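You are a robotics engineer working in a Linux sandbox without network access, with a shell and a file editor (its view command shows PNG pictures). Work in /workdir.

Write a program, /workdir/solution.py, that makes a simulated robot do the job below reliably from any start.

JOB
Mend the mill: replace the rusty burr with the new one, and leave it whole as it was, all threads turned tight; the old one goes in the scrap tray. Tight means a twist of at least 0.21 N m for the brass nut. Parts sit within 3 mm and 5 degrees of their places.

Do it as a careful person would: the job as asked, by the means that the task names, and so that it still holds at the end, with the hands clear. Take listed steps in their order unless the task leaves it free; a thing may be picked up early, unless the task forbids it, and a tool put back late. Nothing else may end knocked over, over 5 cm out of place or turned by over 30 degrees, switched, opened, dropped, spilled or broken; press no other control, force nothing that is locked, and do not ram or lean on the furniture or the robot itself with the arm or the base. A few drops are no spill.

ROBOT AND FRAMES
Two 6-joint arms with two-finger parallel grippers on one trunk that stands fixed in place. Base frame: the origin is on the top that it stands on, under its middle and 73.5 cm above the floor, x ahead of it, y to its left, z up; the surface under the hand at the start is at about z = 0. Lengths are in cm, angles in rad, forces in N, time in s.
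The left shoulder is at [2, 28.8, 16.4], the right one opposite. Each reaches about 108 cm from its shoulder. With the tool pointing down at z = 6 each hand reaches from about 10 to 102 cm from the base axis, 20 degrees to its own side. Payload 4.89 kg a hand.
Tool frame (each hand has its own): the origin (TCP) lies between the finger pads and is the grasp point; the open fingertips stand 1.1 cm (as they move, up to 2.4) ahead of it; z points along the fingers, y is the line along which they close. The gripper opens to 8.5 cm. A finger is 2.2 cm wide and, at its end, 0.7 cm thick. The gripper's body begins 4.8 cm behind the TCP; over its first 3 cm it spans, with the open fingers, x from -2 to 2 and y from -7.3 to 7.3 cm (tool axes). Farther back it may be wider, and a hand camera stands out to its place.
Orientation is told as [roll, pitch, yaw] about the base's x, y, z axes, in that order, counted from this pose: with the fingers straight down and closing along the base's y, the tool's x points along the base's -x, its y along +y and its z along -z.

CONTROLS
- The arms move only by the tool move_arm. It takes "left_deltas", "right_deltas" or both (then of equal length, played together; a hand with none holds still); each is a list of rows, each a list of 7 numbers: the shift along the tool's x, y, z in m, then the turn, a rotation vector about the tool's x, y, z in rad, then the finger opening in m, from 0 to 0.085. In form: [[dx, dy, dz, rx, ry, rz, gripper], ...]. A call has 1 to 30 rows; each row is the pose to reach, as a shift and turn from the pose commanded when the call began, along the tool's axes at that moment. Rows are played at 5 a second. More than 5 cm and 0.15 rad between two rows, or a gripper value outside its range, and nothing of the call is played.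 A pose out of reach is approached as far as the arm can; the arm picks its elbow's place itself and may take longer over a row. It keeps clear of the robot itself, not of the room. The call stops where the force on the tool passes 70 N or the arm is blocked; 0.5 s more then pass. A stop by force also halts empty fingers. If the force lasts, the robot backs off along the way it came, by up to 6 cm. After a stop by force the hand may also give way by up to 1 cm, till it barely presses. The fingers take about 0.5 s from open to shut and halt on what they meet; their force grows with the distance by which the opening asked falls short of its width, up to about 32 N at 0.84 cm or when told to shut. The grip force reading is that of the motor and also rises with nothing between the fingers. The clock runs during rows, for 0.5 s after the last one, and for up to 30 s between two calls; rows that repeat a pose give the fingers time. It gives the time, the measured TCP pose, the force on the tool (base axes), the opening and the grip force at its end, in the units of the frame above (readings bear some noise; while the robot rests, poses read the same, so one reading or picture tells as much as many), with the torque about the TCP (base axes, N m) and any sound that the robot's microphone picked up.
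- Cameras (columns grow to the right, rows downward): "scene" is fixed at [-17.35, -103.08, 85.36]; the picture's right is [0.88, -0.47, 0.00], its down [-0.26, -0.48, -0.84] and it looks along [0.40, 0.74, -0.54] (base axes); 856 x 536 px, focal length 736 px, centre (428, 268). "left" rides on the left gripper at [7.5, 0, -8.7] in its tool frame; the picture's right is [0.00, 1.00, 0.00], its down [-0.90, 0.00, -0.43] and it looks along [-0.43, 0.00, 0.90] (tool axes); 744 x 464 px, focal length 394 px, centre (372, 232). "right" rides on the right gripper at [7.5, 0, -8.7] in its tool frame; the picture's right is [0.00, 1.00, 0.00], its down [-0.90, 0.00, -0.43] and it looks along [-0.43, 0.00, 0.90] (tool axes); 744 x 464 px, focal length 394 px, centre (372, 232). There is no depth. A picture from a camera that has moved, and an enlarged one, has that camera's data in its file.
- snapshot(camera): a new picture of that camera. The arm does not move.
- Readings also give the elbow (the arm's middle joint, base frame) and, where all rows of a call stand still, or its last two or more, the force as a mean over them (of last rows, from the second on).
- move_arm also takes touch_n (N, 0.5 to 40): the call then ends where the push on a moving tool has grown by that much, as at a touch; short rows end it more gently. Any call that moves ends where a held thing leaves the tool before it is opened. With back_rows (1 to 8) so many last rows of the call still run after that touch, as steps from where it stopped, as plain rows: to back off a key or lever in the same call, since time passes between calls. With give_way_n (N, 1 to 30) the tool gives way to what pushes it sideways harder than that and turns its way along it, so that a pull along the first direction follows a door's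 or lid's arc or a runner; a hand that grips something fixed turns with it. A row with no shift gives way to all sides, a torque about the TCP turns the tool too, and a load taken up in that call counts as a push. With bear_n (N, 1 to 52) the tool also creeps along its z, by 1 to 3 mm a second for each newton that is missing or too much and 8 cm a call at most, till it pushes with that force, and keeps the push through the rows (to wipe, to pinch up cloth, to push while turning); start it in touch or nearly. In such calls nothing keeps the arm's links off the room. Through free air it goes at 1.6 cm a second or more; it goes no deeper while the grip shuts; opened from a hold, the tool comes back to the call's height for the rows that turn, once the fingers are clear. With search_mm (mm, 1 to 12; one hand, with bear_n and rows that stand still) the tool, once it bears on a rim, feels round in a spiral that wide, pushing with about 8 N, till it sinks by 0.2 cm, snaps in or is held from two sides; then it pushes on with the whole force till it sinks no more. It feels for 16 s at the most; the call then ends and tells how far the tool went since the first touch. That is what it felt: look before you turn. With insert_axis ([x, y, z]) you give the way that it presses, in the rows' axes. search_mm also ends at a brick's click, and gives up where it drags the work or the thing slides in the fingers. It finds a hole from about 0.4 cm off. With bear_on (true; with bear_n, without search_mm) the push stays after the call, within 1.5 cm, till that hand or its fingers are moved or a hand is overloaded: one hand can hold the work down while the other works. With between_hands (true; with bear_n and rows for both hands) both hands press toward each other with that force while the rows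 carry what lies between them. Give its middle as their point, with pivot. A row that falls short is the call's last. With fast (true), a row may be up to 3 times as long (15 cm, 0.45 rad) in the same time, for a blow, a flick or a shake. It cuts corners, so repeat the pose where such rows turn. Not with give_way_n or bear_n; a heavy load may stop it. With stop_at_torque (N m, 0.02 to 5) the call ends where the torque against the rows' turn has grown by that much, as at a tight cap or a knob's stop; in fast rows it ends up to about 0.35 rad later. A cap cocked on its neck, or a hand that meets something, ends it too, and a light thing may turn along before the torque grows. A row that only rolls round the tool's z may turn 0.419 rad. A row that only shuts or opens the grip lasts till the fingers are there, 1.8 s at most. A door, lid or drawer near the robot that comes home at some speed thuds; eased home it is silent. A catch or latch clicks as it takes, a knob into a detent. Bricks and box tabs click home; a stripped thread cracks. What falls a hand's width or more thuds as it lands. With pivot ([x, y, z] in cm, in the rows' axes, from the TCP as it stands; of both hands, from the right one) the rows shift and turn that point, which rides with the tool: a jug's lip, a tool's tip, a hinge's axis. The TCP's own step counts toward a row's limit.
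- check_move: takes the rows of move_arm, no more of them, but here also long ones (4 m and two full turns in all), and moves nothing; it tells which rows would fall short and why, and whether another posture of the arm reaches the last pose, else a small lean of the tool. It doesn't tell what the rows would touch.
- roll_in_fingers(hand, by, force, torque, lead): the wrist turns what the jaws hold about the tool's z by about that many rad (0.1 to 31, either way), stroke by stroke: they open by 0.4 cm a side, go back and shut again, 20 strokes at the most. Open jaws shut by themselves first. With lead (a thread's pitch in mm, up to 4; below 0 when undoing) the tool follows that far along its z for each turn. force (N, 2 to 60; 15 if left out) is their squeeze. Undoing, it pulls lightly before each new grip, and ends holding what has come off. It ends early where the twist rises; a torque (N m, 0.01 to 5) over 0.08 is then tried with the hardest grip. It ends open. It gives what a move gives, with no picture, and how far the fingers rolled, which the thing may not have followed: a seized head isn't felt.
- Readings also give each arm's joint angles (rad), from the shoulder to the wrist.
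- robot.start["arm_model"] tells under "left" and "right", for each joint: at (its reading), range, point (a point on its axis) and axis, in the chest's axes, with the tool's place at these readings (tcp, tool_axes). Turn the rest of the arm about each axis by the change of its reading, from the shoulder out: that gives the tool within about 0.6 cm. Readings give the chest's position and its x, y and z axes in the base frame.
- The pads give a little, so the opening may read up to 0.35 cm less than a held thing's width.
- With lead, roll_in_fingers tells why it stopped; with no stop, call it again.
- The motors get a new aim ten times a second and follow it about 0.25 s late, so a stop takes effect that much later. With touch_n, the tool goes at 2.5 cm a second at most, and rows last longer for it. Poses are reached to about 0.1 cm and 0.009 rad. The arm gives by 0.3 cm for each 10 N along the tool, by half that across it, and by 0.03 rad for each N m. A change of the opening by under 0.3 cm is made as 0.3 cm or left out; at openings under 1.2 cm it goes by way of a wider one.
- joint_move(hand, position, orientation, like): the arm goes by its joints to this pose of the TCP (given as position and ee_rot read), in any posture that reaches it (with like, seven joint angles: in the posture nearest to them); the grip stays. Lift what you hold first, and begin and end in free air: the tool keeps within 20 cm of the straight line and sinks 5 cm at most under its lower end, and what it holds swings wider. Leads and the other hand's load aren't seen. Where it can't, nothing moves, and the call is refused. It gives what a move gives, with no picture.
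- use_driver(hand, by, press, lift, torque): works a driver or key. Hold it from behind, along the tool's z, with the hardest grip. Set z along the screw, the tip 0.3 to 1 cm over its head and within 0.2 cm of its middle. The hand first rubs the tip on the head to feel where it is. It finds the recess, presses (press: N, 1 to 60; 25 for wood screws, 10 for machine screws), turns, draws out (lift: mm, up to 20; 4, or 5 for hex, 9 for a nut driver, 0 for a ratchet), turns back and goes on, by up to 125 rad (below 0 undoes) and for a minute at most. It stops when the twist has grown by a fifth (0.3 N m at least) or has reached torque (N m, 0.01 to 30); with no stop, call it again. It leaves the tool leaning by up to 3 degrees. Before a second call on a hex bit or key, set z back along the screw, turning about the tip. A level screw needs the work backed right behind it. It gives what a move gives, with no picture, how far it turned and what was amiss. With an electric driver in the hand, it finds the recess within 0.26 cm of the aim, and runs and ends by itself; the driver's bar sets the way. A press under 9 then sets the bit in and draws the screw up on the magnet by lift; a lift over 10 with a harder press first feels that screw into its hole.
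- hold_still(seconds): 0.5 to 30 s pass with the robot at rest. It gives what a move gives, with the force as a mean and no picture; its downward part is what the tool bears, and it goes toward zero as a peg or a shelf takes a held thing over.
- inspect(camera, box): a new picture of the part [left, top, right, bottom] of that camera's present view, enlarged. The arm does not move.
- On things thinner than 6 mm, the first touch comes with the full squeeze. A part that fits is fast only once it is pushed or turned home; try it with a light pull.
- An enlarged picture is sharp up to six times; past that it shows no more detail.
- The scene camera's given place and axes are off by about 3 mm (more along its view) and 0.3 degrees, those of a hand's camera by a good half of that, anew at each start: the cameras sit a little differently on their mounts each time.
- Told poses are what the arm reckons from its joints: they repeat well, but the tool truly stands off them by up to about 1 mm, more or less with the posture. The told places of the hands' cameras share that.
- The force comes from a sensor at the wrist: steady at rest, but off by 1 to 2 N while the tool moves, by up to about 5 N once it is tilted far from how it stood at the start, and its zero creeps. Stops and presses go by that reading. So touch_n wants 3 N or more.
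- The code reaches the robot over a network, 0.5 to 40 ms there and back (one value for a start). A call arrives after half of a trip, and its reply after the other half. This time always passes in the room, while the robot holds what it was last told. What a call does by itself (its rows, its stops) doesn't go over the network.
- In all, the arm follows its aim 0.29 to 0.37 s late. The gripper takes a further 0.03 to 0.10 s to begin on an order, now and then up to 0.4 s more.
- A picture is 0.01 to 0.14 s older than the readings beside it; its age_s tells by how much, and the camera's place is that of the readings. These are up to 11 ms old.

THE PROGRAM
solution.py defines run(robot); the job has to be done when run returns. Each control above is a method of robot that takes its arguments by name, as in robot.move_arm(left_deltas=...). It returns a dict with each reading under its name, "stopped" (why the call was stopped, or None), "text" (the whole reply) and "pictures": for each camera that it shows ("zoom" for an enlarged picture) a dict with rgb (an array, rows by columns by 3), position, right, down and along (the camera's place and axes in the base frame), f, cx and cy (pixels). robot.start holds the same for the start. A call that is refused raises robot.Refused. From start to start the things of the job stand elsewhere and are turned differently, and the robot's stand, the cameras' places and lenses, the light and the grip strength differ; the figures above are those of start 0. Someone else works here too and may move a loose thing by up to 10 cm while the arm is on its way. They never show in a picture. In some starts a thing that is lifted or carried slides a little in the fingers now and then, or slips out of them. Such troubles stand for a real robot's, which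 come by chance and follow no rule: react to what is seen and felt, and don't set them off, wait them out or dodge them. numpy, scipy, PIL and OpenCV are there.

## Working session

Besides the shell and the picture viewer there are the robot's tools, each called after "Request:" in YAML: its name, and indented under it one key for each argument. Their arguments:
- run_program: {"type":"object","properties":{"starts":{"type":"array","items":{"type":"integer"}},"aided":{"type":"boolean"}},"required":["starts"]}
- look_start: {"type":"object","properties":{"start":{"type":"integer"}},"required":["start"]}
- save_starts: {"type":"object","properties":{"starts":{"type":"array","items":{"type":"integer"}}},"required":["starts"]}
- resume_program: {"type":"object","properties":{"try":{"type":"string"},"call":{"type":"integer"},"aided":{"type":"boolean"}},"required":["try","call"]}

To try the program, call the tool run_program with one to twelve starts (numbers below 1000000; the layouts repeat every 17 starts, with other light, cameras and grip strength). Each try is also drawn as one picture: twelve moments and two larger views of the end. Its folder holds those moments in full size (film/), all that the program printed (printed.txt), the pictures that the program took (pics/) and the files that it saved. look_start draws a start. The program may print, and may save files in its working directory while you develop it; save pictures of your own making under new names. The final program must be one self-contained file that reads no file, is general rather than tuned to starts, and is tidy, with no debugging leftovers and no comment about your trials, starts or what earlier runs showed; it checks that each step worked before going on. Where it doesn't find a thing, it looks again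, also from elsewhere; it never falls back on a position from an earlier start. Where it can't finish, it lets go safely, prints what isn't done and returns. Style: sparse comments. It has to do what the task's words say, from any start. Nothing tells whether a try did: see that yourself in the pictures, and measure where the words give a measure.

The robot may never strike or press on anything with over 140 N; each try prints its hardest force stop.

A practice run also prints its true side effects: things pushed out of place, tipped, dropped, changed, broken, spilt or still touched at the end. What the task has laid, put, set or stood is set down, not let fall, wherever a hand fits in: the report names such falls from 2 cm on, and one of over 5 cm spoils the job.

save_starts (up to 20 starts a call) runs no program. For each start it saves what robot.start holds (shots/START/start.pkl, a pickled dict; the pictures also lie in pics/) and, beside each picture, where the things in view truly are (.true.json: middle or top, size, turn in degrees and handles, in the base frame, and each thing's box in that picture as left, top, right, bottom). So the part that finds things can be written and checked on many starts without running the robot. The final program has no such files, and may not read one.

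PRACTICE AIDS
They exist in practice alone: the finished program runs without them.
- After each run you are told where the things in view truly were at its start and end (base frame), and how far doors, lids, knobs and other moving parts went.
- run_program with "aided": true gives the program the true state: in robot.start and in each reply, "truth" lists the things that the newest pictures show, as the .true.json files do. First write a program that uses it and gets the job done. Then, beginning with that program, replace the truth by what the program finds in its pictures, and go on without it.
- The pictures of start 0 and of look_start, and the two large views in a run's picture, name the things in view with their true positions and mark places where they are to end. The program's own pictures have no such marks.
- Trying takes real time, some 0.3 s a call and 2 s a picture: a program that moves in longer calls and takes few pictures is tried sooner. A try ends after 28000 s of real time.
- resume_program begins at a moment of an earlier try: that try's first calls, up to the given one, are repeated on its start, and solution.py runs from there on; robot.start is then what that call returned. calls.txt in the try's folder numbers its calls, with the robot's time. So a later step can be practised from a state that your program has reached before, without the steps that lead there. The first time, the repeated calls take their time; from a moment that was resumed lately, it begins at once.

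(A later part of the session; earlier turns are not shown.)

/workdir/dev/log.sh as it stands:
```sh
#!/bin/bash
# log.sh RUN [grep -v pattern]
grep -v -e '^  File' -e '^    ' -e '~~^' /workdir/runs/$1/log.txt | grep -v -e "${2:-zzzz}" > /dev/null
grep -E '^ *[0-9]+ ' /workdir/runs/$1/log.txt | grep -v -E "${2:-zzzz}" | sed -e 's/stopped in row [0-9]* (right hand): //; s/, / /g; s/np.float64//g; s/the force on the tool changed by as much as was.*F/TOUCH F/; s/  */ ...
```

```bash
cd /workdir && cat src/c_job.py
```

```text
# ---------------------------------------------------------------- free space

def hand_bulk(opening):
    solids = finger_solids(opening) + [lathe(4.4, 4.4, 6.5, 7), lathe(3.2, 3.2, 6.5, 7, x=-8)]
    points = np.vstack([solid.samples(1.5) for solid in solids])
    return points[points[:, 2] < 6.8]


def wrist_bulk(point):
    links = np.array([(-10, y, 18.5) for y in (0, -6.5, -WRIST_OFFSET)] + [(-18, -WRIST_OFFSET, 20)])
    return upright(point, arm_yaw(point))((links[:, None] + ring(4.5, 0, 6)[:, :3]).reshape(-1, 3))


class Room:
    """Where the table is bare, and how far any point is from what stands on it, on a 1 cm grid."""

    LOW, SIZE = np.array([-5, -60, 0]), np.array([85, 110, 60])
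    CLUTTER_HEIGHT, TRUNK_X, TRUNK_HEIGHT = 28, 9, 12

    def __init__(self, views, bodies):
        self.cells = grid(np.arange(self.SIZE[0]), np.arange(self.SIZE[1]), [0]) + self.LOW
        seen, bare = np.zeros((2, len(self.cells)), bool)
        for view in views:
            shown = view.shows(self.cells, occluders(bodies))
            seen, bare = seen | shown, bare | shown & view.shows_bare_top(self.cells)
        clutter = cv2.morphologyEx(np.uint8(seen & ~bare).reshape(self.SIZE[:2]), cv2.MORPH_OPEN, np.ones((5, 5)))
        self.heights = np.where(clutter, self.CLUTTER_HEIGHT, -1.0)
        self.heights[:self.TRUNK_X - self.LOW[0]] = self.heights[:self.TRUNK_X - self.LOW[0]].clip(self.TRUNK_HEIGHT)
        self.margin = distance_transform_edt(bare.reshape(self.SIZE[:2]))
        self.furnish(bodies)

    def index(self, points):
        return tuple(np.clip(np.round(points - self.LOW).astype(int), 0, self.SIZE - 1).T)

    def furnish(self, bodies):
        heights = self.heights.copy()
        for body in bodies:
            points = body.pose(body.shape.bulk)
            np.maximum.at(heights, self.index(points)[:2], points[:, 2] + 0.5)
        self.distance = distance_transform_edt(np.arange(self.SIZE[2]) > heights[..., None])

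    def clearance(self, hand, bulk):
        return self.distance[self.index(np.vstack([hand(bulk), wrist_bulk(hand.p)]))].min()

    def bare_margin(self, points):
        return self.margin[self.index(points)[:2]].min()


# ---------------------------------------------------------------- the job

class Part(Body):
    """Grips are poses of the hand in the part's frame. Heights are of the part's foot on the mill."""

    def __init__(self, name, shape, colour, grips, width, seat_z, entry_z):
        super().__init__(name, shape, colour)
        self.grips, self.width, self.seat_z, self.entry_z = grips, width, seat_z, entry_z
        self.opening, self.seat_yaw = width + 1.9, 0.0


def axial_grips(height, count):
    return [upright(height * UP, k * 2 * PI / count) for k in range(count)]


WALL_GRIPS = [upright((0, y, 8.45), yaw) for y in (-5.33, 5.33) for yaw in (0, PI)]
ARM_GRIPS = [upright((4.2, 0, 2.5), yaw) for yaw in (0, PI)]
SURVEYS = [[upright((33, y, 46), 0, 0.3) for y in (-24, -7, 8)],
           [upright((38, 4, 44), 1.3, 0.3), upright((34, -14, 46), -1.3, 0.3), upright((42, -8, 46), 0, 0.1)]]
HELD = (0.5, 0.1, 0.5, 0.03, 0.15, 0.05)
NUT_PITCH, NUT_TORQUE = 0.125, 0.33
STROKE = 5.4
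STROKE_LEAD = NUT_PITCH * STROKE / (2 * PI)
GOOD_FIT = 0.5
CLEAR = 2.5


class Job:
    def __init__(self, robot):
        self.robot, self.hand = robot, Hand(robot)
        self.base, self.tray = Body("mill", BASE, GREEN), Body("scrap tray", TRAY, RED)
        self.old_burr = Part("rusty burr", BURR, RUST, axial_grips(8.3, 8), 2.91, PLATE_Z, SHOULDER_Z)
        self.new_burr = Part("new burr", BURR, STEEL, axial_grips(8.3, 8), 2.91, PLATE_Z, SHOULDER_Z)
        self.hopper = Part("hopper", HOPPER, COPPER, WALL_GRIPS, 0.57, PLATE_Z, 9.95)
        self.crank = Part("crank", CRANK, GREEN, ARM_GRIPS, 1.56, 16.95, 18.3)
        self.spacer = Part("spacer", SPACER, STEEL, axial_grips(2.55, 8), 2.8, 18.35, STUD_Z)
        self.nut = Part("brass nut", NUT, BRASS, axial_grips(2.5, 8), 2.99, 19.3, STUD_Z)
        self.stack = [self.old_burr, self.hopper, self.crank, self.spacer, self.nut]
        self.bodies = [self.base, self.tray, self.new_burr, *self.stack]
        self.held = self.grasp = self.room = None

    # ---- where things are

    def around(self, *left_out):
        if self.held:
            self.held.pose = self.hand.pose @ self.grasp
        return [body for body in self.bodies if body.pose and body not in left_out]

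    def seat(self, part):
        return upright(self.base.pose.p * (1, 1, 0) + part.seat_z * UP, self.base.pose.yaw + part.seat_yaw)

    def place_mill(self, pose):
        self.base.pose = pose
        for part in self.stack:
            part.pose = self.seat(part)

    def match(self, views, body, guesses, reach, step, others=None, spread=RESTING):
        """Searches round the guesses and fits the best. Returns how well it fits, and the pose."""
        others = self.around(body) if others is None else others
        shifts = grid(steps(reach, step), steps(reach, step), [0])
        pose = search(views, body.shape, guesses, shifts, step, others)[0][1]
        reaches = sorted({2 * step, step, min(step, 0.05), 0.04}, reverse=True)
        (share, pose), = fit(views, [(body.shape, pose, spread)], others, reaches)
        return share * (colour_share(views, body, pose, others) > 0.5), pose

    def scan(self, views, body, z=0.0):
        """Looks for an upright body all over the table."""
        shape, others = body.shape, self.around(body)
        yaws = np.arange(0, shape.period or 0.1, 1.2 / max(shape.radius, 6))
        rough = not shape.keyed.all()
        centres = grid(np.arange(14, 60, 8), np.arange(-40, 41, 8), [z])
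        guesses = [upright(centre, yaw) for centre in centres for yaw in yaws[:1 if rough else None]]
        likeliest = search(views, shape, guesses, grid(steps(4, 0.4), steps(4, 0.4), [0]), 0.4, others, rough)[:4]
        found = [(score, *self.match(views, body, [upright(pose.p, yaw) for yaw in yaws] if rough else [pose], 0.4, 0.2))
                 for score, pose in likeliest]
        return next((pose for score, share, pose in found if score > 0.3 and share > 0.35), None)

    def survey(self):
        views = []
        for poses in SURVEYS:
            for pose in poses:
                self.hand.go(from_state(self.hand.aim).at_height(pose.p[2]))
                self.hand.go(pose, rest=1)
                views.append(self.hand.look())
            if not self.base.pose:
                self.find_mill(views)
            for body in (self.tray, self.new_burr):
                body.pose = body.pose or self.scan(views, body)
            if all(body.pose for body in self.bodies):
                self.room = Room(views, self.around())
                return
        raise Unfinished("not found: " + ", ".join(body.name for body in self.bodies if not body.pose))

    def find_mill(self, views):
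        hopper = self.scan(views, self.hopper, PLATE_Z)
        if hopper:
            self.hopper.pose = hopper
            turns = [upright(hopper.p * (1, 1, 0), yaw) for yaw in np.arange(0, 2 * PI, 0.08)]
            _, self.crank.pose = self.match(views, self.crank, [t.raised(self.crank.seat_z) for t in turns], 0.2, 0.2)
            _, base = self.match(views, self.base, turns[:20], 0.2, 0.2)
            self.crank.seat_yaw = self.crank.pose.yaw - base.yaw
            self.place_mill(base)

    def calibrate(self):
        """Views from all round the mill give its pose, its pins' line and the camera's true mount."""
        hand, views = self.hand, []
        yaws = self.base.pose.yaw + np.arange(4) * PI / 2
        for yaw in sorted(yaws, key=lambda yaw: wrap(yaw - arm_yaw(self.base.pose.p))):
            poses = [upright(self.base.pose.p + 29 * UP - back * heading(yaw + a), yaw + a)
                     for back in (6, 1) for a in (0, 0.4, -0.4)]
            pose = next((p for p in poses if wrist_turn(p) < WRIST_RANGE and hand.reaches(p)), None)
            if pose:
                self.travel(pose)
                views.append(hand.look())
        if len(views) < 3:
            raise Unfinished("the mill cannot be seen from enough sides")
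        bodies = [self.base, self.hopper, self.crank, self.nut]
        for reaches in ((0.5, 0.3, 0.15), (0.15, 0.08, 0.05, 0.04)):
            items = [(body.shape, body.pose, RESTING if body is self.base else SEATED) for body in bodies]
            for body, (share, pose) in zip(bodies, fit(views, items, self.around(*bodies), reaches, calibrate=True)):
                body.pose, body.share = pose, share
            ears = [upright(self.hopper.pose.p, self.base.pose.yaw + a) for a in (0, PI / 2)]
            _, self.hopper.pose = self.match(views, self.hopper, ears, 0.2, 0.1, spread=SEATED)
            _, self.nut.pose = self.match(views, self.nut, [self.nut.pose.spun(a) for a in steps(0.2, 0.07)], 0.2, 0.07)
        base = self.base.pose.spun(PI / 2 * round(wrap(self.hopper.pose.yaw - self.base.pose.yaw) / (PI / 2)))
        for part in (self.old_burr, self.new_burr, self.crank, self.spacer):
            part.seat_yaw = self.crank.pose.yaw - base.yaw
        self.place_mill(base)

    def check_mill(self, view):
        share, pose = self.match([view], self.base, [self.base.pose], 0.3, 0.1)
        if share < GOOD_FIT:
            raise Mishap("the mill is not where it was")
        self.place_mill(pose)

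    def check_resting(self, body):
        if body in self.stack:
            return self.check_mill(self.hand.look(self.base.pose(BASE.edges[:, :3])))
        view = self.hand.look(body.pose(1.2 * body.shape.bulk))
        turns = steps(min(body.shape.period / 2, 1.2 / body.shape.radius), 0.15 / body.shape.radius)
        share, pose = self.match([view], body, [body.pose.spun(a) for a in turns], 1.0, 0.12)
        if share < GOOD_FIT:
            raise Mishap(f"the {body.name} is not where it was")
        body.pose = pose

    def check_grasp(self):
        """Measures how the held part sits in the fingers."""
        part, hand = self.held, self.hand
        if abs(hand.width - part.width) > 0.4:
            raise Mishap(f"the {part.name} has left the fingers")
        view = hand.look((hand.pose @ self.grasp)(part.shape.bulk))
        view.hand = Pose()
        found, pads = [], Pose((0, 0, 0.5 - finger_reach(hand.width)))
        for slide, swing, step in ((0.25, 0.05, 0.08), (1.6, 0.6, 0.16)):
            lever = np.linalg.norm((pads.inverse @ self.grasp)(part.shape.bulk), axis=1).max()
            guesses = [pads @ upright(pitch=a) @ pads.inverse @ self.grasp for a in steps(swing, min(0.1, 2 * step / lever))]
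            shifts = grid(steps(slide, step), steps(0.15, step), steps(slide, step))
            pose = search([view], part.shape, guesses, shifts, step, rough=part is self.nut)[0][1]
            guesses = [pose.spun(a) for a in steps(0.2, 0.05)] if part is self.nut else [pose]
            pose = search([view], part.shape, guesses, grid(*[steps(0.15, 0.05)] * 3), 0.05)[0][1]
            found += fit([view], [(part.shape, pose, HELD)])
            if found[0][0] > 0.72:
                break
        share, pose = max(found, key=lambda item: item[0])
        if share < GOOD_FIT:
            raise Mishap(f"the {part.name} cannot be made out in the fingers")
        self.grasp = pose

    # ---- getting about

    def bulk(self, opening=None):
        points = hand_bulk(opening or max(self.hand.width, self.hand.opening))
        return np.vstack([points, self.grasp(self.held.shape.bulk[::3])]) if self.held else points

    def travel(self, goal):
        """Across at the lowest height that is clear all the way."""
        start, bulk = from_state(self.hand.aim), self.bulk()
        self.room.furnish(self.around(self.held))
        path = [from_state(state) for state in between(self.hand.aim, to_state(goal), 1.5)]
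        height = max(min(start.p[2], goal.p[2]), CLEAR - bulk[:, 2].min())
        while min(self.room.clearance(pose.at_height(height), bulk) for pose in path) < CLEAR and height < 46:
            height += 1
        for pose in (start.at_height(height), goal.at_height(height)):
            if np.abs(to_state(pose) - self.hand.aim).max() > 0.1:
                self.hand.go(pose, pace=3.0)
        self.hand.go(goal, pace=3.0, rest=1)

    def best_pose(self, poses, costs, bulk):
        """Of the hand poses within reach, the one that best trades its cost against clearance."""
        clearances = np.array([self.room.clearance(pose, bulk) for pose in poses])
        turns = np.array([wrist_turn(pose) for pose in poses])
        costs = costs + 0.3 * turns + 4 * np.maximum(4 - clearances, 0)
        for i in [i for i in np.argsort(costs) if turns[i] < WRIST_RANGE][:60]:
            above = poses[i].at_height(max(poses[i].p[2], self.hand.aim[2]))
            if self.hand.reaches(above, poses[i]):
                return i
        raise Mishap("no pose within reach")

    def seats(self, part):
        seat, period = self.seat(part), max(part.shape.period, PI / 4)
        return [seat.spun(a) for a in np.arange(0, 2 * PI - 0.01, period)]

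    # ---- taking and leaving parts

    def approach(self, part):
        """Brings the open fingers round the part."""
        hand = self.hand
        grips = part.grips[2::4] if part is self.spacer and part in self.stack else part.grips
        self.room.furnish(self.around(part, *(self.stack + [self.base]) * (part in self.stack)))
        turns = np.array([min(wrist_turn(seat @ grip) for seat in self.seats(part)) for grip in grips])
        costs = 0.3 * turns + 20 * (turns > WRIST_RANGE)
        grip = grips[self.best_pose([part.pose @ grip for grip in grips], costs, hand_bulk(part.opening))]
        top = STUD_Z if part in self.stack else part.pose.p[2] + part.shape.height
        hand.opening = OPEN
        self.travel((part.pose @ grip).at_height(top + 7))
        self.check_resting(part)
        goal = part.pose @ grip
        hand.opening = part.opening
        hand.align(goal.at_height(max(goal.p[2] + 3, top + 3.5)))
        if hand.descend(goal.p[2]):
            raise Mishap(f"the fingers met something on the way to the {part.name}")
        return grip

    def take(self, part):
        grip = self.approach(part)
        self.hand.grip(0)
        if abs(self.hand.width - part.width) > 0.4:
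            raise Mishap(f"the fingers missed the {part.name}")
        self.lift(part, grip.inverse)

    def lift(self, part, grasp):
        hand, self.held, self.grasp = self.hand, part, grasp
        height = 3.0 + STUD_Z * (part in self.stack) - grasp.p[2]
        self.stack = [other for other in self.stack if other is not part]
        stopped = hand.move(from_state(hand.aim).at_height(height), pace=1.0, touch_n=18)
        if stopped:
            raise Mishap(stopped)
        self.check_grasp()

    def release(self):
        part, hand = self.held, self.hand
        part.pose = upright((hand.pose @ self.grasp).p, (hand.pose @ self.grasp).yaw)
        hand.grip(part.opening)
        self.held = None
        top = STUD_Z if part in self.stack else part.pose.p[2] + part.shape.height
        hand.go(from_state(hand.aim).at_height(top + 3.5), pace=1.5)
        hand.opening = OPEN
        hand.go(upright(hand.aim[:3] + 3.5 * UP, hand.aim[5]), rest=2)

    def set_down(self, target):
        part, hand = self.held, self.hand
        self.travel(target.raised(2.0) @ self.grasp.inverse)
        self.check_grasp()
        goal = target @ self.grasp.inverse
        hand.go(goal.raised(1.2))
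        touched = hand.descend(goal.p[2] - 0.5)
        if not touched or hand.state[2] > goal.p[2] + 0.4:
            raise Mishap(f"the {part.name} did not come down where it should")
        self.release()
        part.pose = part.pose.at_height(target.p[2])
        self.check_resting(part)

    def free_spot(self):
        part = self.held
        scrap = Body("room for the scrap", BURR, RUST, self.tray.pose)
        self.room.furnish(self.around(part) + [scrap])
        spots = [upright(p, yaw) for p in grid(np.arange(16, 54, 2), np.arange(-34, 30, 2), [0])
                 for yaw in np.arange(8) * PI / 4 if p[1] < 0.6 * p[0]]
        spots = [spot for spot in spots if self.room.bare_margin(spot(part.shape.bulk[::5])) > 3]
        costs = np.array([0.2 * np.linalg.norm((spot.p - self.base.pose.p)[:2]) for spot in spots])
        return spots[self.best_pose([spot @ self.grasp.inverse for spot in spots], costs, self.bulk(part.opening))]

    def lay_aside(self, part):
        if self.held is not part:
            self.take(part)
        self.set_down(self.free_spot())

    def scrap(self, part):
        self.take(part)
        self.room.furnish(self.around(part, self.tray))
        places = [self.tray.pose.raised(0.4).spun(k * PI / 4) for k in range(8)]
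        place = places[self.best_pose([place @ self.grasp.inverse for place in places], 0, self.bulk(part.opening))]
        self.travel(place.raised(5.5) @ self.grasp.inverse)
        self.check_resting(self.tray)
        self.set_down(upright(self.tray.pose.p + 0.4 * UP, place.yaw))

    def mount(self, part):
        hand = self.hand
        self.take(part)
        self.room.furnish(self.around(part, self.base, *self.stack))
        poses = [seat @ self.grasp.inverse for seat in self.seats(part)]
        choice = self.best_pose(poses, -np.array([to_state(pose)[5] for pose in poses]) * (part is self.nut), self.bulk())

        def goal(z):
            return self.seats(part)[choice].at_height(z) @ self.grasp.inverse

        self.travel(goal(STUD_Z + 3))
        self.check_mill(hand.look(self.base.pose(BASE.edges[:, :3])))
        self.check_grasp()
        hand.align(goal(STUD_Z + 1))
        if part.entry_z < STUD_Z:
            if hand.descend(goal(part.entry_z + 0.6).p[2]):
                raise Mishap(f"the {part.name} met something")
            hand.align(goal(part.entry_z + 0.6))
        hand.descend(goal(part.seat_z - 0.4).p[2], 6)
        gap = (hand.pose @ self.grasp).p[2] - part.seat_z
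        if gap > (1.1 if part is self.nut else 0.3):
            raise Mishap(f"the {part.name} stands {gap:.1f} cm over its seat")
        self.stack.append(part)
        if part is not self.nut:
            self.release()
            self.check_mill(hand.look(self.base.pose(BASE.edges[:, :3])))

    # ---- the nut

    def regrip_nut(self, z, yaw):
        hand = self.hand
        hand.grip(self.nut.opening)
        hand.spin(yaw)
        hand.align(upright(self.base.pose.p * (1, 1, 0) + z * UP, yaw))
        hand.grip(0)
        if abs(hand.width - self.nut.width) > 0.4:
            raise Mishap("the fingers missed the nut")

    def unscrew(self):
        hand, middle = self.hand, arm_yaw(self.base.pose.p)
        grip = self.approach(self.nut)
        for stroke in range(11):
            self.regrip_nut(self.nut.seat_z + grip.p[2] + stroke * STROKE_LEAD, middle - STROKE / 2)
            hand.move(from_state(hand.aim).raised(0.2))
            hand.spin(middle + STROKE / 2, stop_at_torque=0.3 if stroke else 1.0)
            if not hand.move(from_state(hand.aim).raised(0.8), pace=0.15, touch_n=4):
                return self.lift(self.nut, grip.inverse)
        raise Mishap("the nut does not come off")

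    def tighten(self):
        hand, middle = self.hand, arm_yaw(self.base.pose.p)
        top, last = hand.state[2], middle - STROKE / 2
        for stroke in range(1, 12):
            while hand.aim[5] > last + 0.01:
                stopped = hand.spin(max(last, hand.aim[5] - STROKE / 2), pace=0.1, stop_at_torque=0.12)
                twist = hand.twist() if stopped or hand.reading["right_torque"][2] > 0.1 else 0.0
                while 0.08 < twist < NUT_TORQUE and hand.aim[5] > last - 0.2:
                    hand.spin(hand.aim[5] - np.clip(0.8 * (NUT_TORQUE - twist), 0.04, 0.12))
                    twist = hand.twist()
                if twist >= NUT_TORQUE:
                    return self.release()
            self.regrip_nut(top - stroke * STROKE_LEAD, middle + STROKE / 2)
        raise Mishap("the nut does not come tight")

    def plan(self):
        return [(park_left, self.robot), (self.survey,), (self.calibrate,), (self.unscrew,),
                *[(self.lay_aside, part) for part in (self.nut, self.spacer, self.crank, self.hopper)],
                (self.scrap, self.old_burr),
                *[(self.mount, part) for part in (self.new_burr, self.hopper, self.crank, self.spacer, self.nut)],
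                (self.tighten,)]

    def run(self):
        for step, *arguments in self.plan():
            step(*arguments)


def run(robot):
    Job(robot).run()
```

```bash
cd /workdir && dev/log.sh 020_start12 'align|check ' 150 | awk 'NR<125' ; echo ...; dev/log.sh 020_start12 'align|check ' 150 | tail -25; ls runs/020_start12
```

```text
 1 == survey t=0
 10 == calibrate t=12
 27 mount [0.281 0.202 -0.023] [-3.4 -1.4 -0.0] [('mill' (0.76)) ('hopper' (0.95)) ('crank' (0.62)) ('brass nut' (0.92))] [38.25 -1.73 0.00] yaw 95.0 
 27 == unscrew t=41
 32 mill q0.82 [38.26 -1.74 0.00] y95.0 t0.0 TRUE [38.3 -1.7] y-85.0 t0 z0.0 #0
 39 grip w 3.04 F [3.5 1.5 2.2]
 42 stop: TOUCH; the [38.38 -1.67 21.96] F [1.0 0.9 -0.9] w 3.04
 46 grip w 3.16 F [ 0.4 -0.5 0.3]
 49 stop: TOUCH; the [38.31 -1.7 22.06] F [-0.6 -0.2 0.0] w 3.16
 53 grip w 3.07 F [0.1 0.3 0.2]
 56 stop: TOUCH; the [38.35 -1.68 22.13] F [-0.6 -0.6 -0.4] w 3.07
 60 grip w 3.16 F [-0.5 -0.1 3.3]
 63 stop: TOUCH; the [38.36 -1.67 22.34] F [-0.4 0.8 -0.1] w 3.16
 67 grip w 3.16 F [-0.1 -0.4 0.2]
 70 stop: TOUCH; the [38.37 -1.67 22.34] F [-0.7 -0.1 0.2] w 3.16
 74 grip w 3.07 F [0. 0. 1.1]
 77 stop: TOUCH; the [38.33 -1.67 22.57] F [-0.1 -0.1 -0.6] w 3.04
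 81 grip w 3.16 F [-0.6 -0.4 2.9]
 86 brass nut q0.68 [38.19 -1.75 23.42] y-111.6 t0.1 grasp [0.08 0.00 -2.72] rpy[-0.0 0.1 57.3] TRUE [38.3 -1.7] y-78.0 t0 z23.5 #1
 86 == lay_aside brass nut t=143
 91 brass nut q0.71 [21.93 -1.98 1.94] y89.8 t0.2 grasp [0.09 0.00 -2.73] rpy[-0.1 0.1 57.4] TRUE [22.0 -2.0] y124.0 t0 z2.1 #2
 93 stop: TOUCH; the [21.95 -1.98 2.64] F [-0.4 0.0 0.6] w 3.16
 97 brass nut q0.71 [21.85 -2.03 -0.00] y89.8 t0.0 TRUE [22.0 -2.0] y124.0 t0 z0.0 #3
 97 == lay_aside spacer t=158
 102 mill q0.72 [38.26 -1.70 0.00] y95.1 t0.0 TRUE [38.3 -1.7] y-85.0 t0 z0.0 #4
 111 grip w 2.91 F [ 0.5 -0.2 0. ]
 113 spacer q0.90 [38.31 -1.64 23.73] y-82.9 t4.0 grasp [0.06 0.04 -2.57] rpy[1.1 4.3 -89.9] TRUE [38.4 -1.6] y-85.0 t5 z23.7 #5
 117 spacer q0.88 [24.12 10.00 2.01] y-90.0 t0.5 grasp [0.06 0.05 -2.56] rpy[1.1 4.8 -89.8] TRUE [24.2 10.0] y-92.0 t1 z2.1 #6
 119 stop: TOUCH; the [24.2 10.23 2.49] F [0.8 0.3 1.0] w 2.88
 123 spacer q0.91 [24.08 10.05 -0.00] y-88.9 t0.0 TRUE [24.2 10.1] y-92.0 t0 z0.0 #7
 123 == lay_aside crank t=189
 128 mill q0.59 [38.28 -1.75 -0.00] y94.7 t0.0 TRUE [38.3 -1.7] y-85.0 t0 z0.0 #8
 131 grip w 1.61 F [-0.9 -0.3 0.8]
 133 crank q0.86 [38.22 -1.74 23.73] y-83.4 t4.6 grasp [4.23 0.04 -2.50] rpy[0.6 4.5 -179.8] TRUE [38.9 -6.5] y-84.0 t5 z22.8 #9
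 133 F [-0.1 0. -1.2] T hand [-0.03 -0.02 -0.02]
 139 crank q0.85 [20.00 -8.00 2.05] y-44.8 t0.4 grasp [4.24 0.04 -2.51] rpy[1.0 4.8 -179.6] TRUE [23.4 -11.3] y-45.0 t0 z2.0 #10
 139 F [ 0. -0.5 -1.3] T hand [-0.07 -0.07 0.02]
 141 stop: TOUCH; the [22.95 -10.68 2.86] F [0.2 -0.7 -0.6] w 1.61
 145 crank q0.91 [20.02 -7.93 -0.00] y-45.1 t0.0 TRUE [23.5 -11.2] y-45.0 t0 z0.0 #11
 145 == lay_aside hopper t=217
 150 mill q0.77 [38.26 -1.73 -0.00] y94.9 t0.0 TRUE [38.3 -1.7] y-85.0 t0 z0.0 #12
 154 grip w 0.56 F [-0.8 -1.1 0.4]
 156 hopper q0.90 [38.09 -1.79 23.56] y95.3 t1.0 grasp [-0.01 -5.27 -8.55] rpy[0.8 0.3 0.6] TRUE [38.2 -1.7] y-85.0 t1 z23.5 #13
 160 hopper q0.92 [29.98 -23.92 1.96] y-45.1 t0.4 grasp [-0.02 -5.22 -8.58] rpy[1.2 0.3 0.7] TRUE [30.0 -23.9] y135.0 t0 z1.9 #14
 162 stop: TOUCH; the [33.89 -20.07 8.45] F [0.1 -0.3 -3.1] w 0.56
 166 hopper q0.92 [29.94 -23.88 -0.00] y-45.1 t0.0 TRUE [30.0 -23.8] y135.0 t0 z0.0 #15
 166 == scrap rusty burr t=251
 171 mill q0.89 [38.25 -1.73 -0.00] y95.0 t0.0 TRUE [38.3 -1.7] y-85.0 t0 z0.0 #16
 175 grip w 3.04 F [-0.6 -0.9 1.5]
 177 rusty burr q0.73 [38.30 -1.75 23.63] y-83.5 t0.5 grasp [0.06 -0.01 -8.31] rpy[0.5 0.3 -135.4] TRUE [38.4 -1.7] y-84.0 t0 z23.6 #17
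 182 scrap tray q0.55 [49.62 -23.37 -0.00] y38.0 t0.0 TRUE [49.8 -23.3] y-52.0 t0 z0.0 #18
 186 rusty burr q0.68 [49.53 -23.38 2.47] y-142.4 t0.6 grasp [0.01 -0.01 -8.29] rpy[0.3 0.1 -135.7] TRUE [49.7 -23.4] y-143.0 t1 z2.4 #19
 188 stop: TOUCH; the [49.76 -23.32 8.73] F [-0.6 0.5 -3.4] w 3.04
 192 rusty burr q0.80 [49.65 -23.37 0.40] y-142.6 t0.0 TRUE [49.8 -23.3] y-142.0 t0 z0.4 #20
 192 == mount new burr t=289
 197 new burr q0.81 [38.89 20.86 -0.00] y40.0 t0.0 TRUE [39.0 21.0] y-50.0 t0 z0.0 #21
 200 grip w 3.04 F [ 0.5 -0.2 -0.4]
 202 new burr q0.78 [38.95 20.94 3.00] y39.7 t0.3 grasp [0.07 -0.02 -8.28] rpy[0.1 -0.4 -45.4] TRUE [39.0 20.9] y-50.0 t0 z3.0 #22
 207 mill q0.83 [38.25 -1.74 -0.00] y95.0 t0.0 TRUE [38.3 -1.7] y-85.0 t0 z0.0 #23
 208 new burr q0.73 [38.26 -1.67 23.70] y7.1 t0.6 grasp [0.09 -0.00 -8.25] rpy[0.4 -0.6 -45.0] TRUE [38.3 -1.7] y-84.0 t0 z23.7 #24
 215 stop: TOUCH; the [38.4 -1.67 16.8] F [-0.9 -0.4 -3.4] w 3.04
 219 mill q0.90 [38.26 -1.72 -0.00] y95.0 t0.0 TRUE [38.3 -1.7] y-85.0 t0 z0.0 #25
 219 == mount hopper t=329
 224 hopper q0.93 [29.95 -23.86 -0.00] y-45.1 t0.0 TRUE [30.0 -23.8] y135.0 t0 z0.0 #26
 228 grip w 0.56 F [ 0. -0.2 1.3]
 230 hopper q0.90 [29.93 -23.76 2.92] y-45.4 t0.8 grasp [0.01 -5.28 -8.51] rpy[0.7 0.1 -0.2] TRUE [30.0 -23.8] y135.0 t1 z2.8 #27
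 235 mill q0.80 [38.25 -1.72 -0.00] y95.0 t0.0 TRUE [38.3 -1.7] y-85.0 t0 z0.0 #28
 236 hopper q0.88 [38.27 -1.78 23.65] y95.0 t0.5 grasp [0.01 -5.23 -8.55] rpy[1.1 0.1 -0.1] TRUE [38.4 -1.7] y-85.0 t0 z23.6 #29
 242 stop: TOUCH; the [32.94 -2.21 16.93] F [-0.1 0.9 -2.6] w 0.56
 246 mill q0.76 [38.23 -1.74 -0.00] y94.9 t0.0 TRUE [38.3 -1.7] y-85.0 t0 z0.0 #30
 246 == mount crank t=371
 251 crank q0.90 [20.04 -7.94 -0.00] y-45.1 t0.0 TRUE [23.5 -11.2] y-45.0 t0 z0.0 #31
 255 grip w 1.61 F [ 0. -0.4 0.8]
 257 crank q0.85 [20.00 -7.99 2.96] y-44.9 t0.5 grasp [4.19 0.03 -2.52] rpy[0.3 0.1 -179.8] TRUE [23.5 -11.3] y-45.0 t0 z3.0 #32
 257 F [-0.3 -0.4 -2.2] T hand [-0.10 -0.04 -0.01]
 262 mill q0.59 [38.25 -1.64 -0.00] y94.9 t0.0 TRUE [38.3 -1.7] y-85.0 t0 z0.0 #33
 263 crank q0.83 [38.24 -1.75 23.75] y-83.3 t0.6 grasp [4.17 0.01 -2.52] rpy[0.7 -0.1 -179.7] TRUE [38.9 -6.4] y-84.0 t0 z23.8 #34
 263 F [ 0.3 0.1 -0.9] T hand [0.04 -0.00 0.02]
 267 stop: TOUCH; the [38.87 -5.77 19.41] F [-0.5 -0.7 0.1] w 1.61
 271 mill q0.68 [38.29 -1.73 -0.00] y94.8 t0.0 TRUE [38.3 -1.7] y-85.0 t0 z0.0 #35
 271 == mount spacer t=402
 276 spacer q0.91 [24.08 10.04 -0.00] y-87.4 t0.0 TRUE [24.2 10.1] y-92.0 t0 z0.0 #36
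 284 grip w 2.85 F [ 0.1 -0.2 -0.3]
 286 spacer q0.88 [24.10 9.98 2.96] y-87.5 t0.1 grasp [0.01 0.01 -2.61] rpy[-0.1 0.0 -90.0] TRUE [24.2 10.0] y-92.0 t0 z3.0 #37
 291 mill q0.66 [38.27 -1.73 -0.00] y94.9 t0.0 TRUE [38.3 -1.7] y-85.0 t0 z0.0 #38
 292 spacer q0.86 [38.32 -1.74 23.66] y-38.4 t0.0 grasp [0.00 0.01 -2.60] rpy[-0.2 0.0 -90.0] TRUE [38.4 -1.7] y-43.0 t0 z23.7 #39
 294 stop: TOUCH; the [38.41 -1.64 20.93] F [-0.4 -0.6 1.2] w 2.85
 298 mill q0.74 [38.26 -1.72 -0.00] y95.0 t0.0 TRUE [38.3 -1.7] y-85.0 t0 z0.0 #40
 298 == mount brass nut t=435
 303 brass nut q0.74 [21.86 -2.04 -0.00] y89.8 t0.0 TRUE [22.0 -2.0] y124.0 t0 z0.0 #41
 306 grip w 3.13 F [ 0.5 -0.6 -0.3]
 308 brass nut q0.73 [21.94 -1.97 2.84] y89.3 t0.1 grasp [0.10 0.00 -2.62] rpy[-0.1 0.1 44.4] TRUE [22.0 -2.0] y123.0 t0 z3.0 #42
 313 mill q0.70 [38.29 -1.72 -0.00] y95.0 t0.0 TRUE [38.3 -1.7] y-85.0 t0 z0.0 #43
 314 brass nut q0.72 [38.28 -1.69 23.73] y-175.2 t0.3 grasp [0.11 0.00 -2.63] rpy[-0.1 -0.0 44.4] TRUE [38.4 -1.7] y-141.0 t0 z23.8 #44
 316 stop: TOUCH; the [38.39 -1.71 22.5] F [-0.3 -0.9 0.0] w 3.07
 316 == tighten t=457
 324 grip w 3.16 F [ 0.1 -1. 0.2]
 336 grip w 3.04 F [-0.6 -0.7 2.5]
 348 grip w 3.16 F [-0.2 -0.1 0.1]
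 354 grip w 3.13 F [ 0.2 -0.1 0.6]
 360 grip w 3.13 F [ 0.3 -1.9 0.6]
 366 grip w 3.16 F [ 0.3 0.5 -0.2]
 372 grip w 3.01 F [ 0.1 -0.5 -0.2]
 373 torque stop [0.15 0.02 -0.1]
 377 twist 0.005 yaw 2.431 [38.35 -1.68 21.74]
 378 torque stop [-0.03 -0.12 -0.09]
 382 twist -0.015 yaw 2.422 [38.35 -1.69 21.74]
 383 torque stop [-0.02 -0.09 -0.14]
 387 twist -0.012 yaw 2.402 [38.35 -1.69 21.74]
 388 torque stop [0.13 0.0 -0.14]
 392 twist -0.062 yaw 2.393 [38.35 -1.68 21.74]
 393 torque stop [0.05 -0.04 -0.15]
 397 twist -0.010 yaw 2.383 [38.35 -1.69 21.74]
 398 torque stop [-0.08 -0.16 -0.19]
 402 twist -0.050 yaw 2.363 [38.35 -1.68 21.73]
 403 torque stop [-0.08 -0.12 -0.19]
 407 twist -0.015 yaw 2.358 [38.35 -1.68 21.73]
 408 torque stop [0.0 -0.14 -0.17]
 412 twist -0.025 yaw 2.353 [38.35 -1.68 21.73]
 413 torque stop [0.2 0.05 -0.2]
 417 twist -0.052 yaw 2.347 [38.35 -1.68 21.73]
 418 torque stop [0.03 -0.16 -0.21]
 422 twist -0.020 yaw 2.346 [38.35 -1.68 21.73]
 423 torque stop [0.16 0.06 -0.2]
...
1158 torque stop [0.13 -0.08 -0.46]
1162 twist -0.150 yaw 0.701 [38.22 -1.79 20.75]
1163 torque stop [0.02 -0.07 -0.33]
1167 twist -0.133 yaw 0.689 [38.2 -1.8 20.72]
1168 torque stop [0.01 -0.13 -0.31]
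1172 twist 0.035 yaw 0.686 [38.2 -1.8 20.7]
1173 torque stop [0.05 -0.1 -0.21]
1177 twist 0.050 yaw 0.677 [38.21 -1.79 20.7]
1178 torque stop [-0.04 -0.06 -0.25]
1182 twist 0.060 yaw 0.681 [38.22 -1.79 20.69]
1183 torque stop [0.06 -0.04 -0.27]
1187 twist 0.075 yaw 0.682 [38.23 -1.78 20.69]
1188 torque stop [-0.05 0.03 -0.26]
1192 twist 0.048 yaw 0.682 [38.23 -1.78 20.69]
1193 torque stop [-0.03 0.01 -0.14]
1197 twist 0.050 yaw 0.679 [38.23 -1.77 20.69]
1198 torque stop [0.09 -0.03 -0.19]
1202 twist 0.093 yaw 0.674 [38.23 -1.78 20.69]
1207 twist 0.182 yaw 0.564 [38.2 -1.78 20.68]
1212 twist 0.098 yaw 0.440 [38.17 -1.76 20.69]
1217 twist 0.232 yaw 0.318 [38.14 -1.74 20.69]
1222 twist 0.120 yaw 0.241 [38.13 -1.72 20.69]
1227 twist 0.090 yaw 0.122 [38.07 -1.72 20.68]
1232 twist 0.363 yaw 0.007 [38.14 -1.68 20.67]
1235 end; real 2206 s cpu 25 s
calls.txt
film
film.png
fits0.jpg
fits1.jpg
fits2.jpg
log.txt
pics
printed.txt
solution.py
```

```bash
cd /workdir && dev/log.sh 020_start0 'align|check ' 170 | tail -12; echo; dev/log.sh 020_start3 'align|check ' 170 | tail -10; echo;  dev/log.sh 020_start5 'check ' 170 | tail -16; ls runs/020_start0 runs/020_start0/film
```

```text
 219 new burr q0.73 [26.68 7.19 23.66] y132.8 t0.9 grasp [0.12 -0.02 -8.29] rpy[-0.9 -0.8 44.9] TRUE [26.7 7.1] y132.0 t1 z23.6 #24
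 224 stop: TOUCH; the [26.7 7.06 16.81] F [-0.1 0.0 -2.5] w 3.04
 228 mill q0.80 [26.55 7.04 0.00] y41.9 t0.0 TRUE [26.7 7.1] y-138.0 t0 z0.0 #25
 228 == mount hopper t=348
 233 hopper q0.93 [15.94 -7.99 0.01] y93.1 t0.0 TRUE [16.1 -8.0] y-87.0 t0 z0.0 #26
 238 grip w 0.57 F [0.1 0. 0.1]
 240 hopper q0.88 [16.05 -8.08 2.95] y93.3 t1.1 grasp [-0.04 5.27 -8.48] rpy[-0.8 0.3 -0.1] TRUE [16.1 -8.1] y-87.0 t1 z2.7 #27
 245 mill q0.63 [26.52 6.98 0.00] y41.6 t0.0 TRUE [26.7 7.1] y-138.0 t0 z0.0 #28
 246 !! check_grasp Mishap the hopper cannot be made out in the fingers
 246 hopper q0.30 [27.14 7.36 23.39] y41.6 t3.1 grasp [0.64 5.09 -8.73] rpy[-0.8 -2.9 -0.3] TRUE [27.6 6.0] y-140.0 t19 z19.4 #29
 246 CRASH Traceback (most recent call last):
 246 end; real 321 s cpu 20 s

 200 rusty burr q0.72 [42.60 -13.23 2.32] y-133.3 t0.6 grasp [0.05 0.05 -8.27] rpy[-0.1 0.3 -134.6] TRUE [42.6 -13.2] y-133.0 t1 z2.2 #19
 202 stop: TOUCH; the [42.61 -13.15 8.69] F [0.3 -0.6 -2.5] w 3.04
 206 rusty burr q0.75 [42.67 -13.15 0.40] y-133.9 t0.0 TRUE [42.6 -13.2] y-134.0 t0 z0.4 #20
 206 == mount new burr t=324
 211 new burr q0.81 [23.19 -0.86 -0.00] y7.5 t0.0 TRUE [23.2 -0.8] y-173.0 t0 z0.0 #21
 218 grip w 3.04 F [ 0. 0.3 -0.1]
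 220 !! check_grasp Mishap the new burr cannot be made out in the fingers
 220 new burr q0.41 [22.45 -1.80 2.74] y7.7 t18.9 grasp [-1.24 0.01 -8.74] rpy[-13.5 13.3 -46.3] TRUE [23.2 -0.8] y-171.0 t0 z0.0 #22
 220 CRASH File "solution.py" line 1104 in run
 220 end; real 297 s cpu 19 s

 203 rusty burr q0.69 [36.13 -24.21 2.43] y-167.1 t0.4 grasp [-0.01 0.06 -8.24] rpy[-0.4 0.0 -179.9] TRUE [36.1 -24.2] y-167.0 t0 z2.3 #19
 205 stop: TOUCH; the [36.08 -24.14 8.73] F [-0.1 0.5 -2.9] w 2.92
 209 rusty burr q0.78 [36.18 -24.14 0.40] y-167.2 t0.0 TRUE [36.2 -24.1] y-167.0 t0 z0.4 #20
 209 == mount new burr t=315
 214 new burr q0.80 [46.88 7.13 0.00] y45.6 t0.0 TRUE [46.9 7.2] y46.0 t0 z0.0 #21
 215 align miss mm [0.1 -0.1 0.6] mrad [3 3 3]
 217 grip w 3.04 F [-0.4 -1.2 0.6]
 219 new burr q0.73 [46.83 7.13 2.97] y46.3 t0.2 grasp [-0.04 0.02 -8.33] rpy[-0.0 -0.0 45.6] TRUE [46.8 7.1] y46.0 t0 z3.0 #22
 224 mill q0.78 [24.76 7.44 0.00] y36.5 t0.0 TRUE [24.7 7.6] y-143.0 t0 z0.0 #23
 225 new burr q0.73 [24.75 7.49 23.66] y126.9 t0.2 grasp [0.00 0.01 -8.32] rpy[-0.4 -0.3 45.6] TRUE [24.7 7.5] y127.0 t0 z23.6 #24
 232 align miss mm [-0.0 -0.5 -0.3] mrad [1 7 -7]
 240 align miss mm [-0.4 -0.0 -0.3] mrad [2 7 2]
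 242 stop: TOUCH; the [24.73 7.55 20.68] F [0.4 1.6 -5.5] w 3.04
 242 !! mount Mishap the new burr stands 3.9 cm over its seat
 242 CRASH Traceback (most recent call last):
 242 end; real 309 s cpu 19 s
runs/020_start0:
calls.txt
film
film.png
fits0.jpg
fits1.jpg
log.txt
pics
printed.txt
solution.py

runs/020_start0/film:
00_0s.png
01_27s.png
02_47s.png
03_69s.png
04_88s.png
05_114s.png
06_134s.png
07_172s.png
08_202s.png
09_253s.png
10_302s.png
11_368s.png
```

```bash
cd /workdir && ls runs/020_start0/pics | tail -5; ls runs/020_start3/pics | tail -5; cat runs/020_start3/printed.txt | tail -20; sed -n '215,222p' runs/020_start3/calls.txt | cut -c1-260; sed -n '238,247p' runs/020_start0/calls.txt | cut -c1-260; sed -n '370,392p' runs/020_start12/calls.txt | cut -c1-300
```

```text
278_right.png
283_zoom.json
283_zoom.png
284_right.json
284_right.png
240_zoom.png
245_zoom.json
245_zoom.png
255_zoom.json
255_zoom.png
215 333.3 s move_arm
216 334.4 s move_arm
217 338.5 s move_arm
218 340.0 s move_arm
219 342.0 s move_arm
220 342.0 s inspect
238 360.6 s move_arm
239 362.5 s move_arm
240 362.5 s snapshot
241 362.8 s check_move
242 365.1 s move_arm
243 367.1 s move_arm
244 368.2 s move_arm
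245 368.2 s inspect
246 368.3 s snapshot
370 613.7 s move_arm
371 614.7 s move_arm
372 616.9 s move_arm
373 619.6 s move_arm
374 620.6 s hold_still
375 621.6 s hold_still
376 622.6 s hold_still
377 623.6 s hold_still
378 624.5 s move_arm
379 625.5 s hold_still
380 626.5 s hold_still
381 627.5 s hold_still
382 628.6 s hold_still
383 629.4 s move_arm
384 630.5 s hold_still
385 631.5 s hold_still
386 632.5 s hold_still
387 633.5 s hold_still
388 634.3 s move_arm
389 635.4 s hold_still
390 636.4 s hold_still
391 637.4 s hold_still
392 638.4 s hold_still
```

View /workdir/runs/020_start0/film.png

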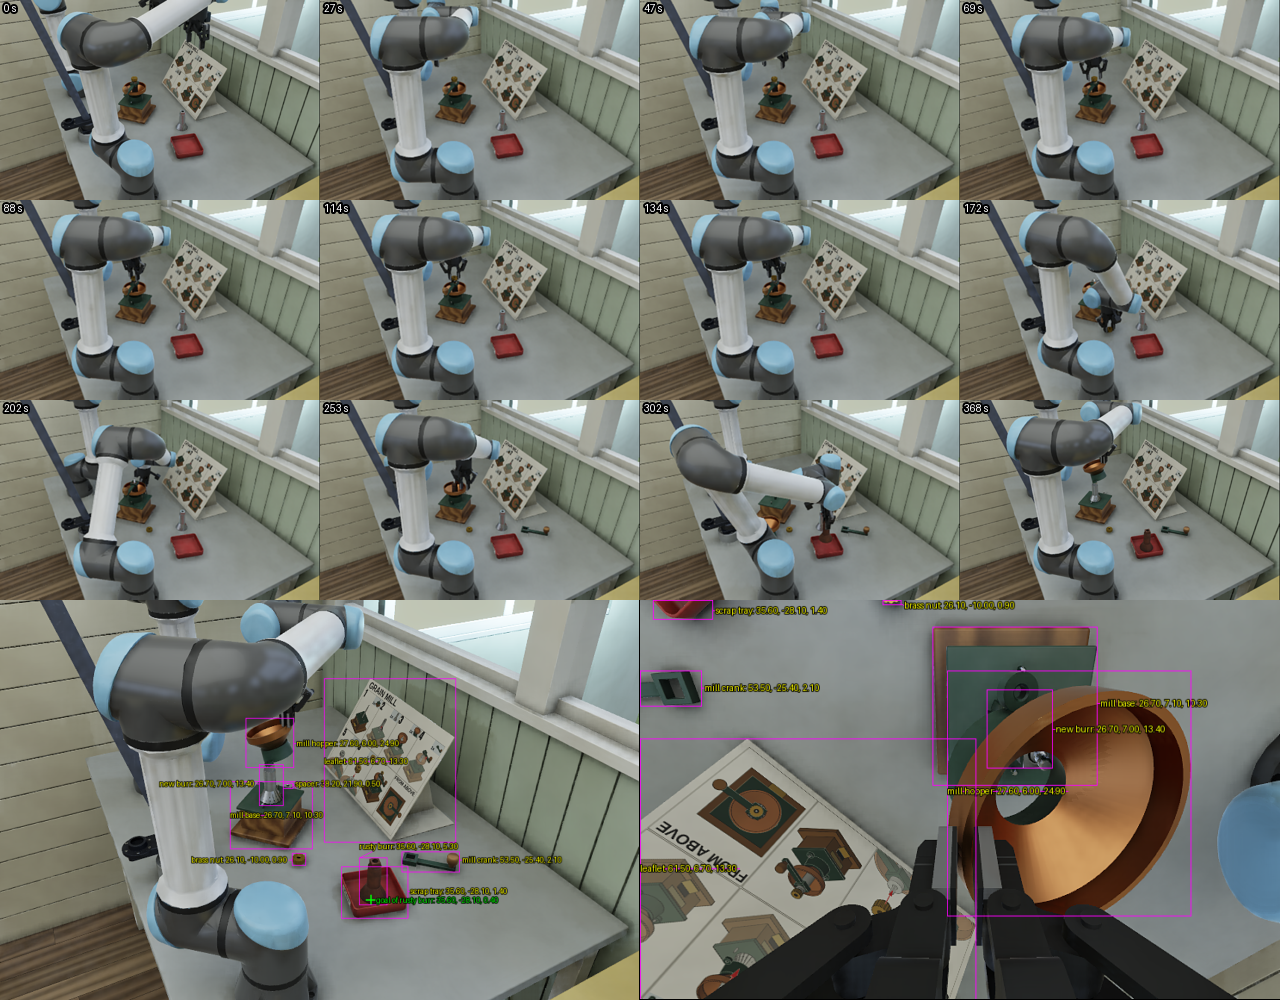

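```bash
cd /workdir && ls runs/020_start3/pics/*.png | tail -4; python3 - <<'E'
import cv2,glob,numpy as np
fs=sorted(glob.glob('runs/020_start3/pics/*.png'))[-2:]+sorted(glob.glob('runs/020_start0/pics/*.png'))[-3:]+[sorted(glob.glob('runs/020_start3/film/*.png'))[-1]]
ims=[cv2.resize(cv2.imread(f),(620,387)) for f in fs]
cv2.imwrite('/tmp/m.jpg',np.vstack([np.hstack(ims[:2]),np.hstack(ims[2:4]),np.hstack(ims[4:6])]))
print(fs)
E
cat runs/020_start3/printed.txt | head; cat dev/x_common.py
```

```text
runs/020_start3/pics/234_zoom.png
runs/020_start3/pics/240_zoom.png
runs/020_start3/pics/245_zoom.png
runs/020_start3/pics/255_zoom.png
['runs/020_start3/pics/245_zoom.png', 'runs/020_start3/pics/255_zoom.png', 'runs/020_start0/pics/278_right.png', 'runs/020_start0/pics/283_zoom.png', 'runs/020_start0/pics/284_right.png', 'runs/020_start3/film/11_342s.png']

def _xstart(robot):
    robot.start.setdefault('pictures',{})
    r=robot.snapshot(camera='right'); robot.start['pictures']=r['pictures']
    return Hand(robot)
def st(h,tag,*names):
    r=h.reading; s='%s t%.1f p%s rot%s F%s T%s w%.2f g%.0f'%(tag,r['time'],r['right_position'],r['right_ee_rot'],r['right_contact_force'],r['right_torque'],h.width,r['right_grasp_force'])
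    if r.get('stopped'): s+=' STOP '+r['stopped'][:70]
    s+=' '.join(l for l in r['text'].split('\n') if any(w in l for w in ('sound','heard','microphone','rolled')))
    if names:
        T={t['name']:t for t in h.call('snapshot',camera='right').get('truth',[])}
        s+=' || '+' '.join('%s %s y%s t%s z%s'%(n,T[n]['centre'][:2],T[n]['yaw'],T[n]['tilt'],T[n]['foot_top_z'][0]) for n in names if n in T)
    print(s.replace(', ',' '))
def spin(h,by,**kw):
    n=int(np.ceil(abs(by)/0.4)); rows=[[0,0,0,0,0,by*(k+1)/n,h.opening/100] for k in range(n)]
    r=h.call('move_arm',right_deltas=rows,**kw)
    if r['stopped']: h.aim[5]=h.state[5]
    else: h.aim[5]-=by
```

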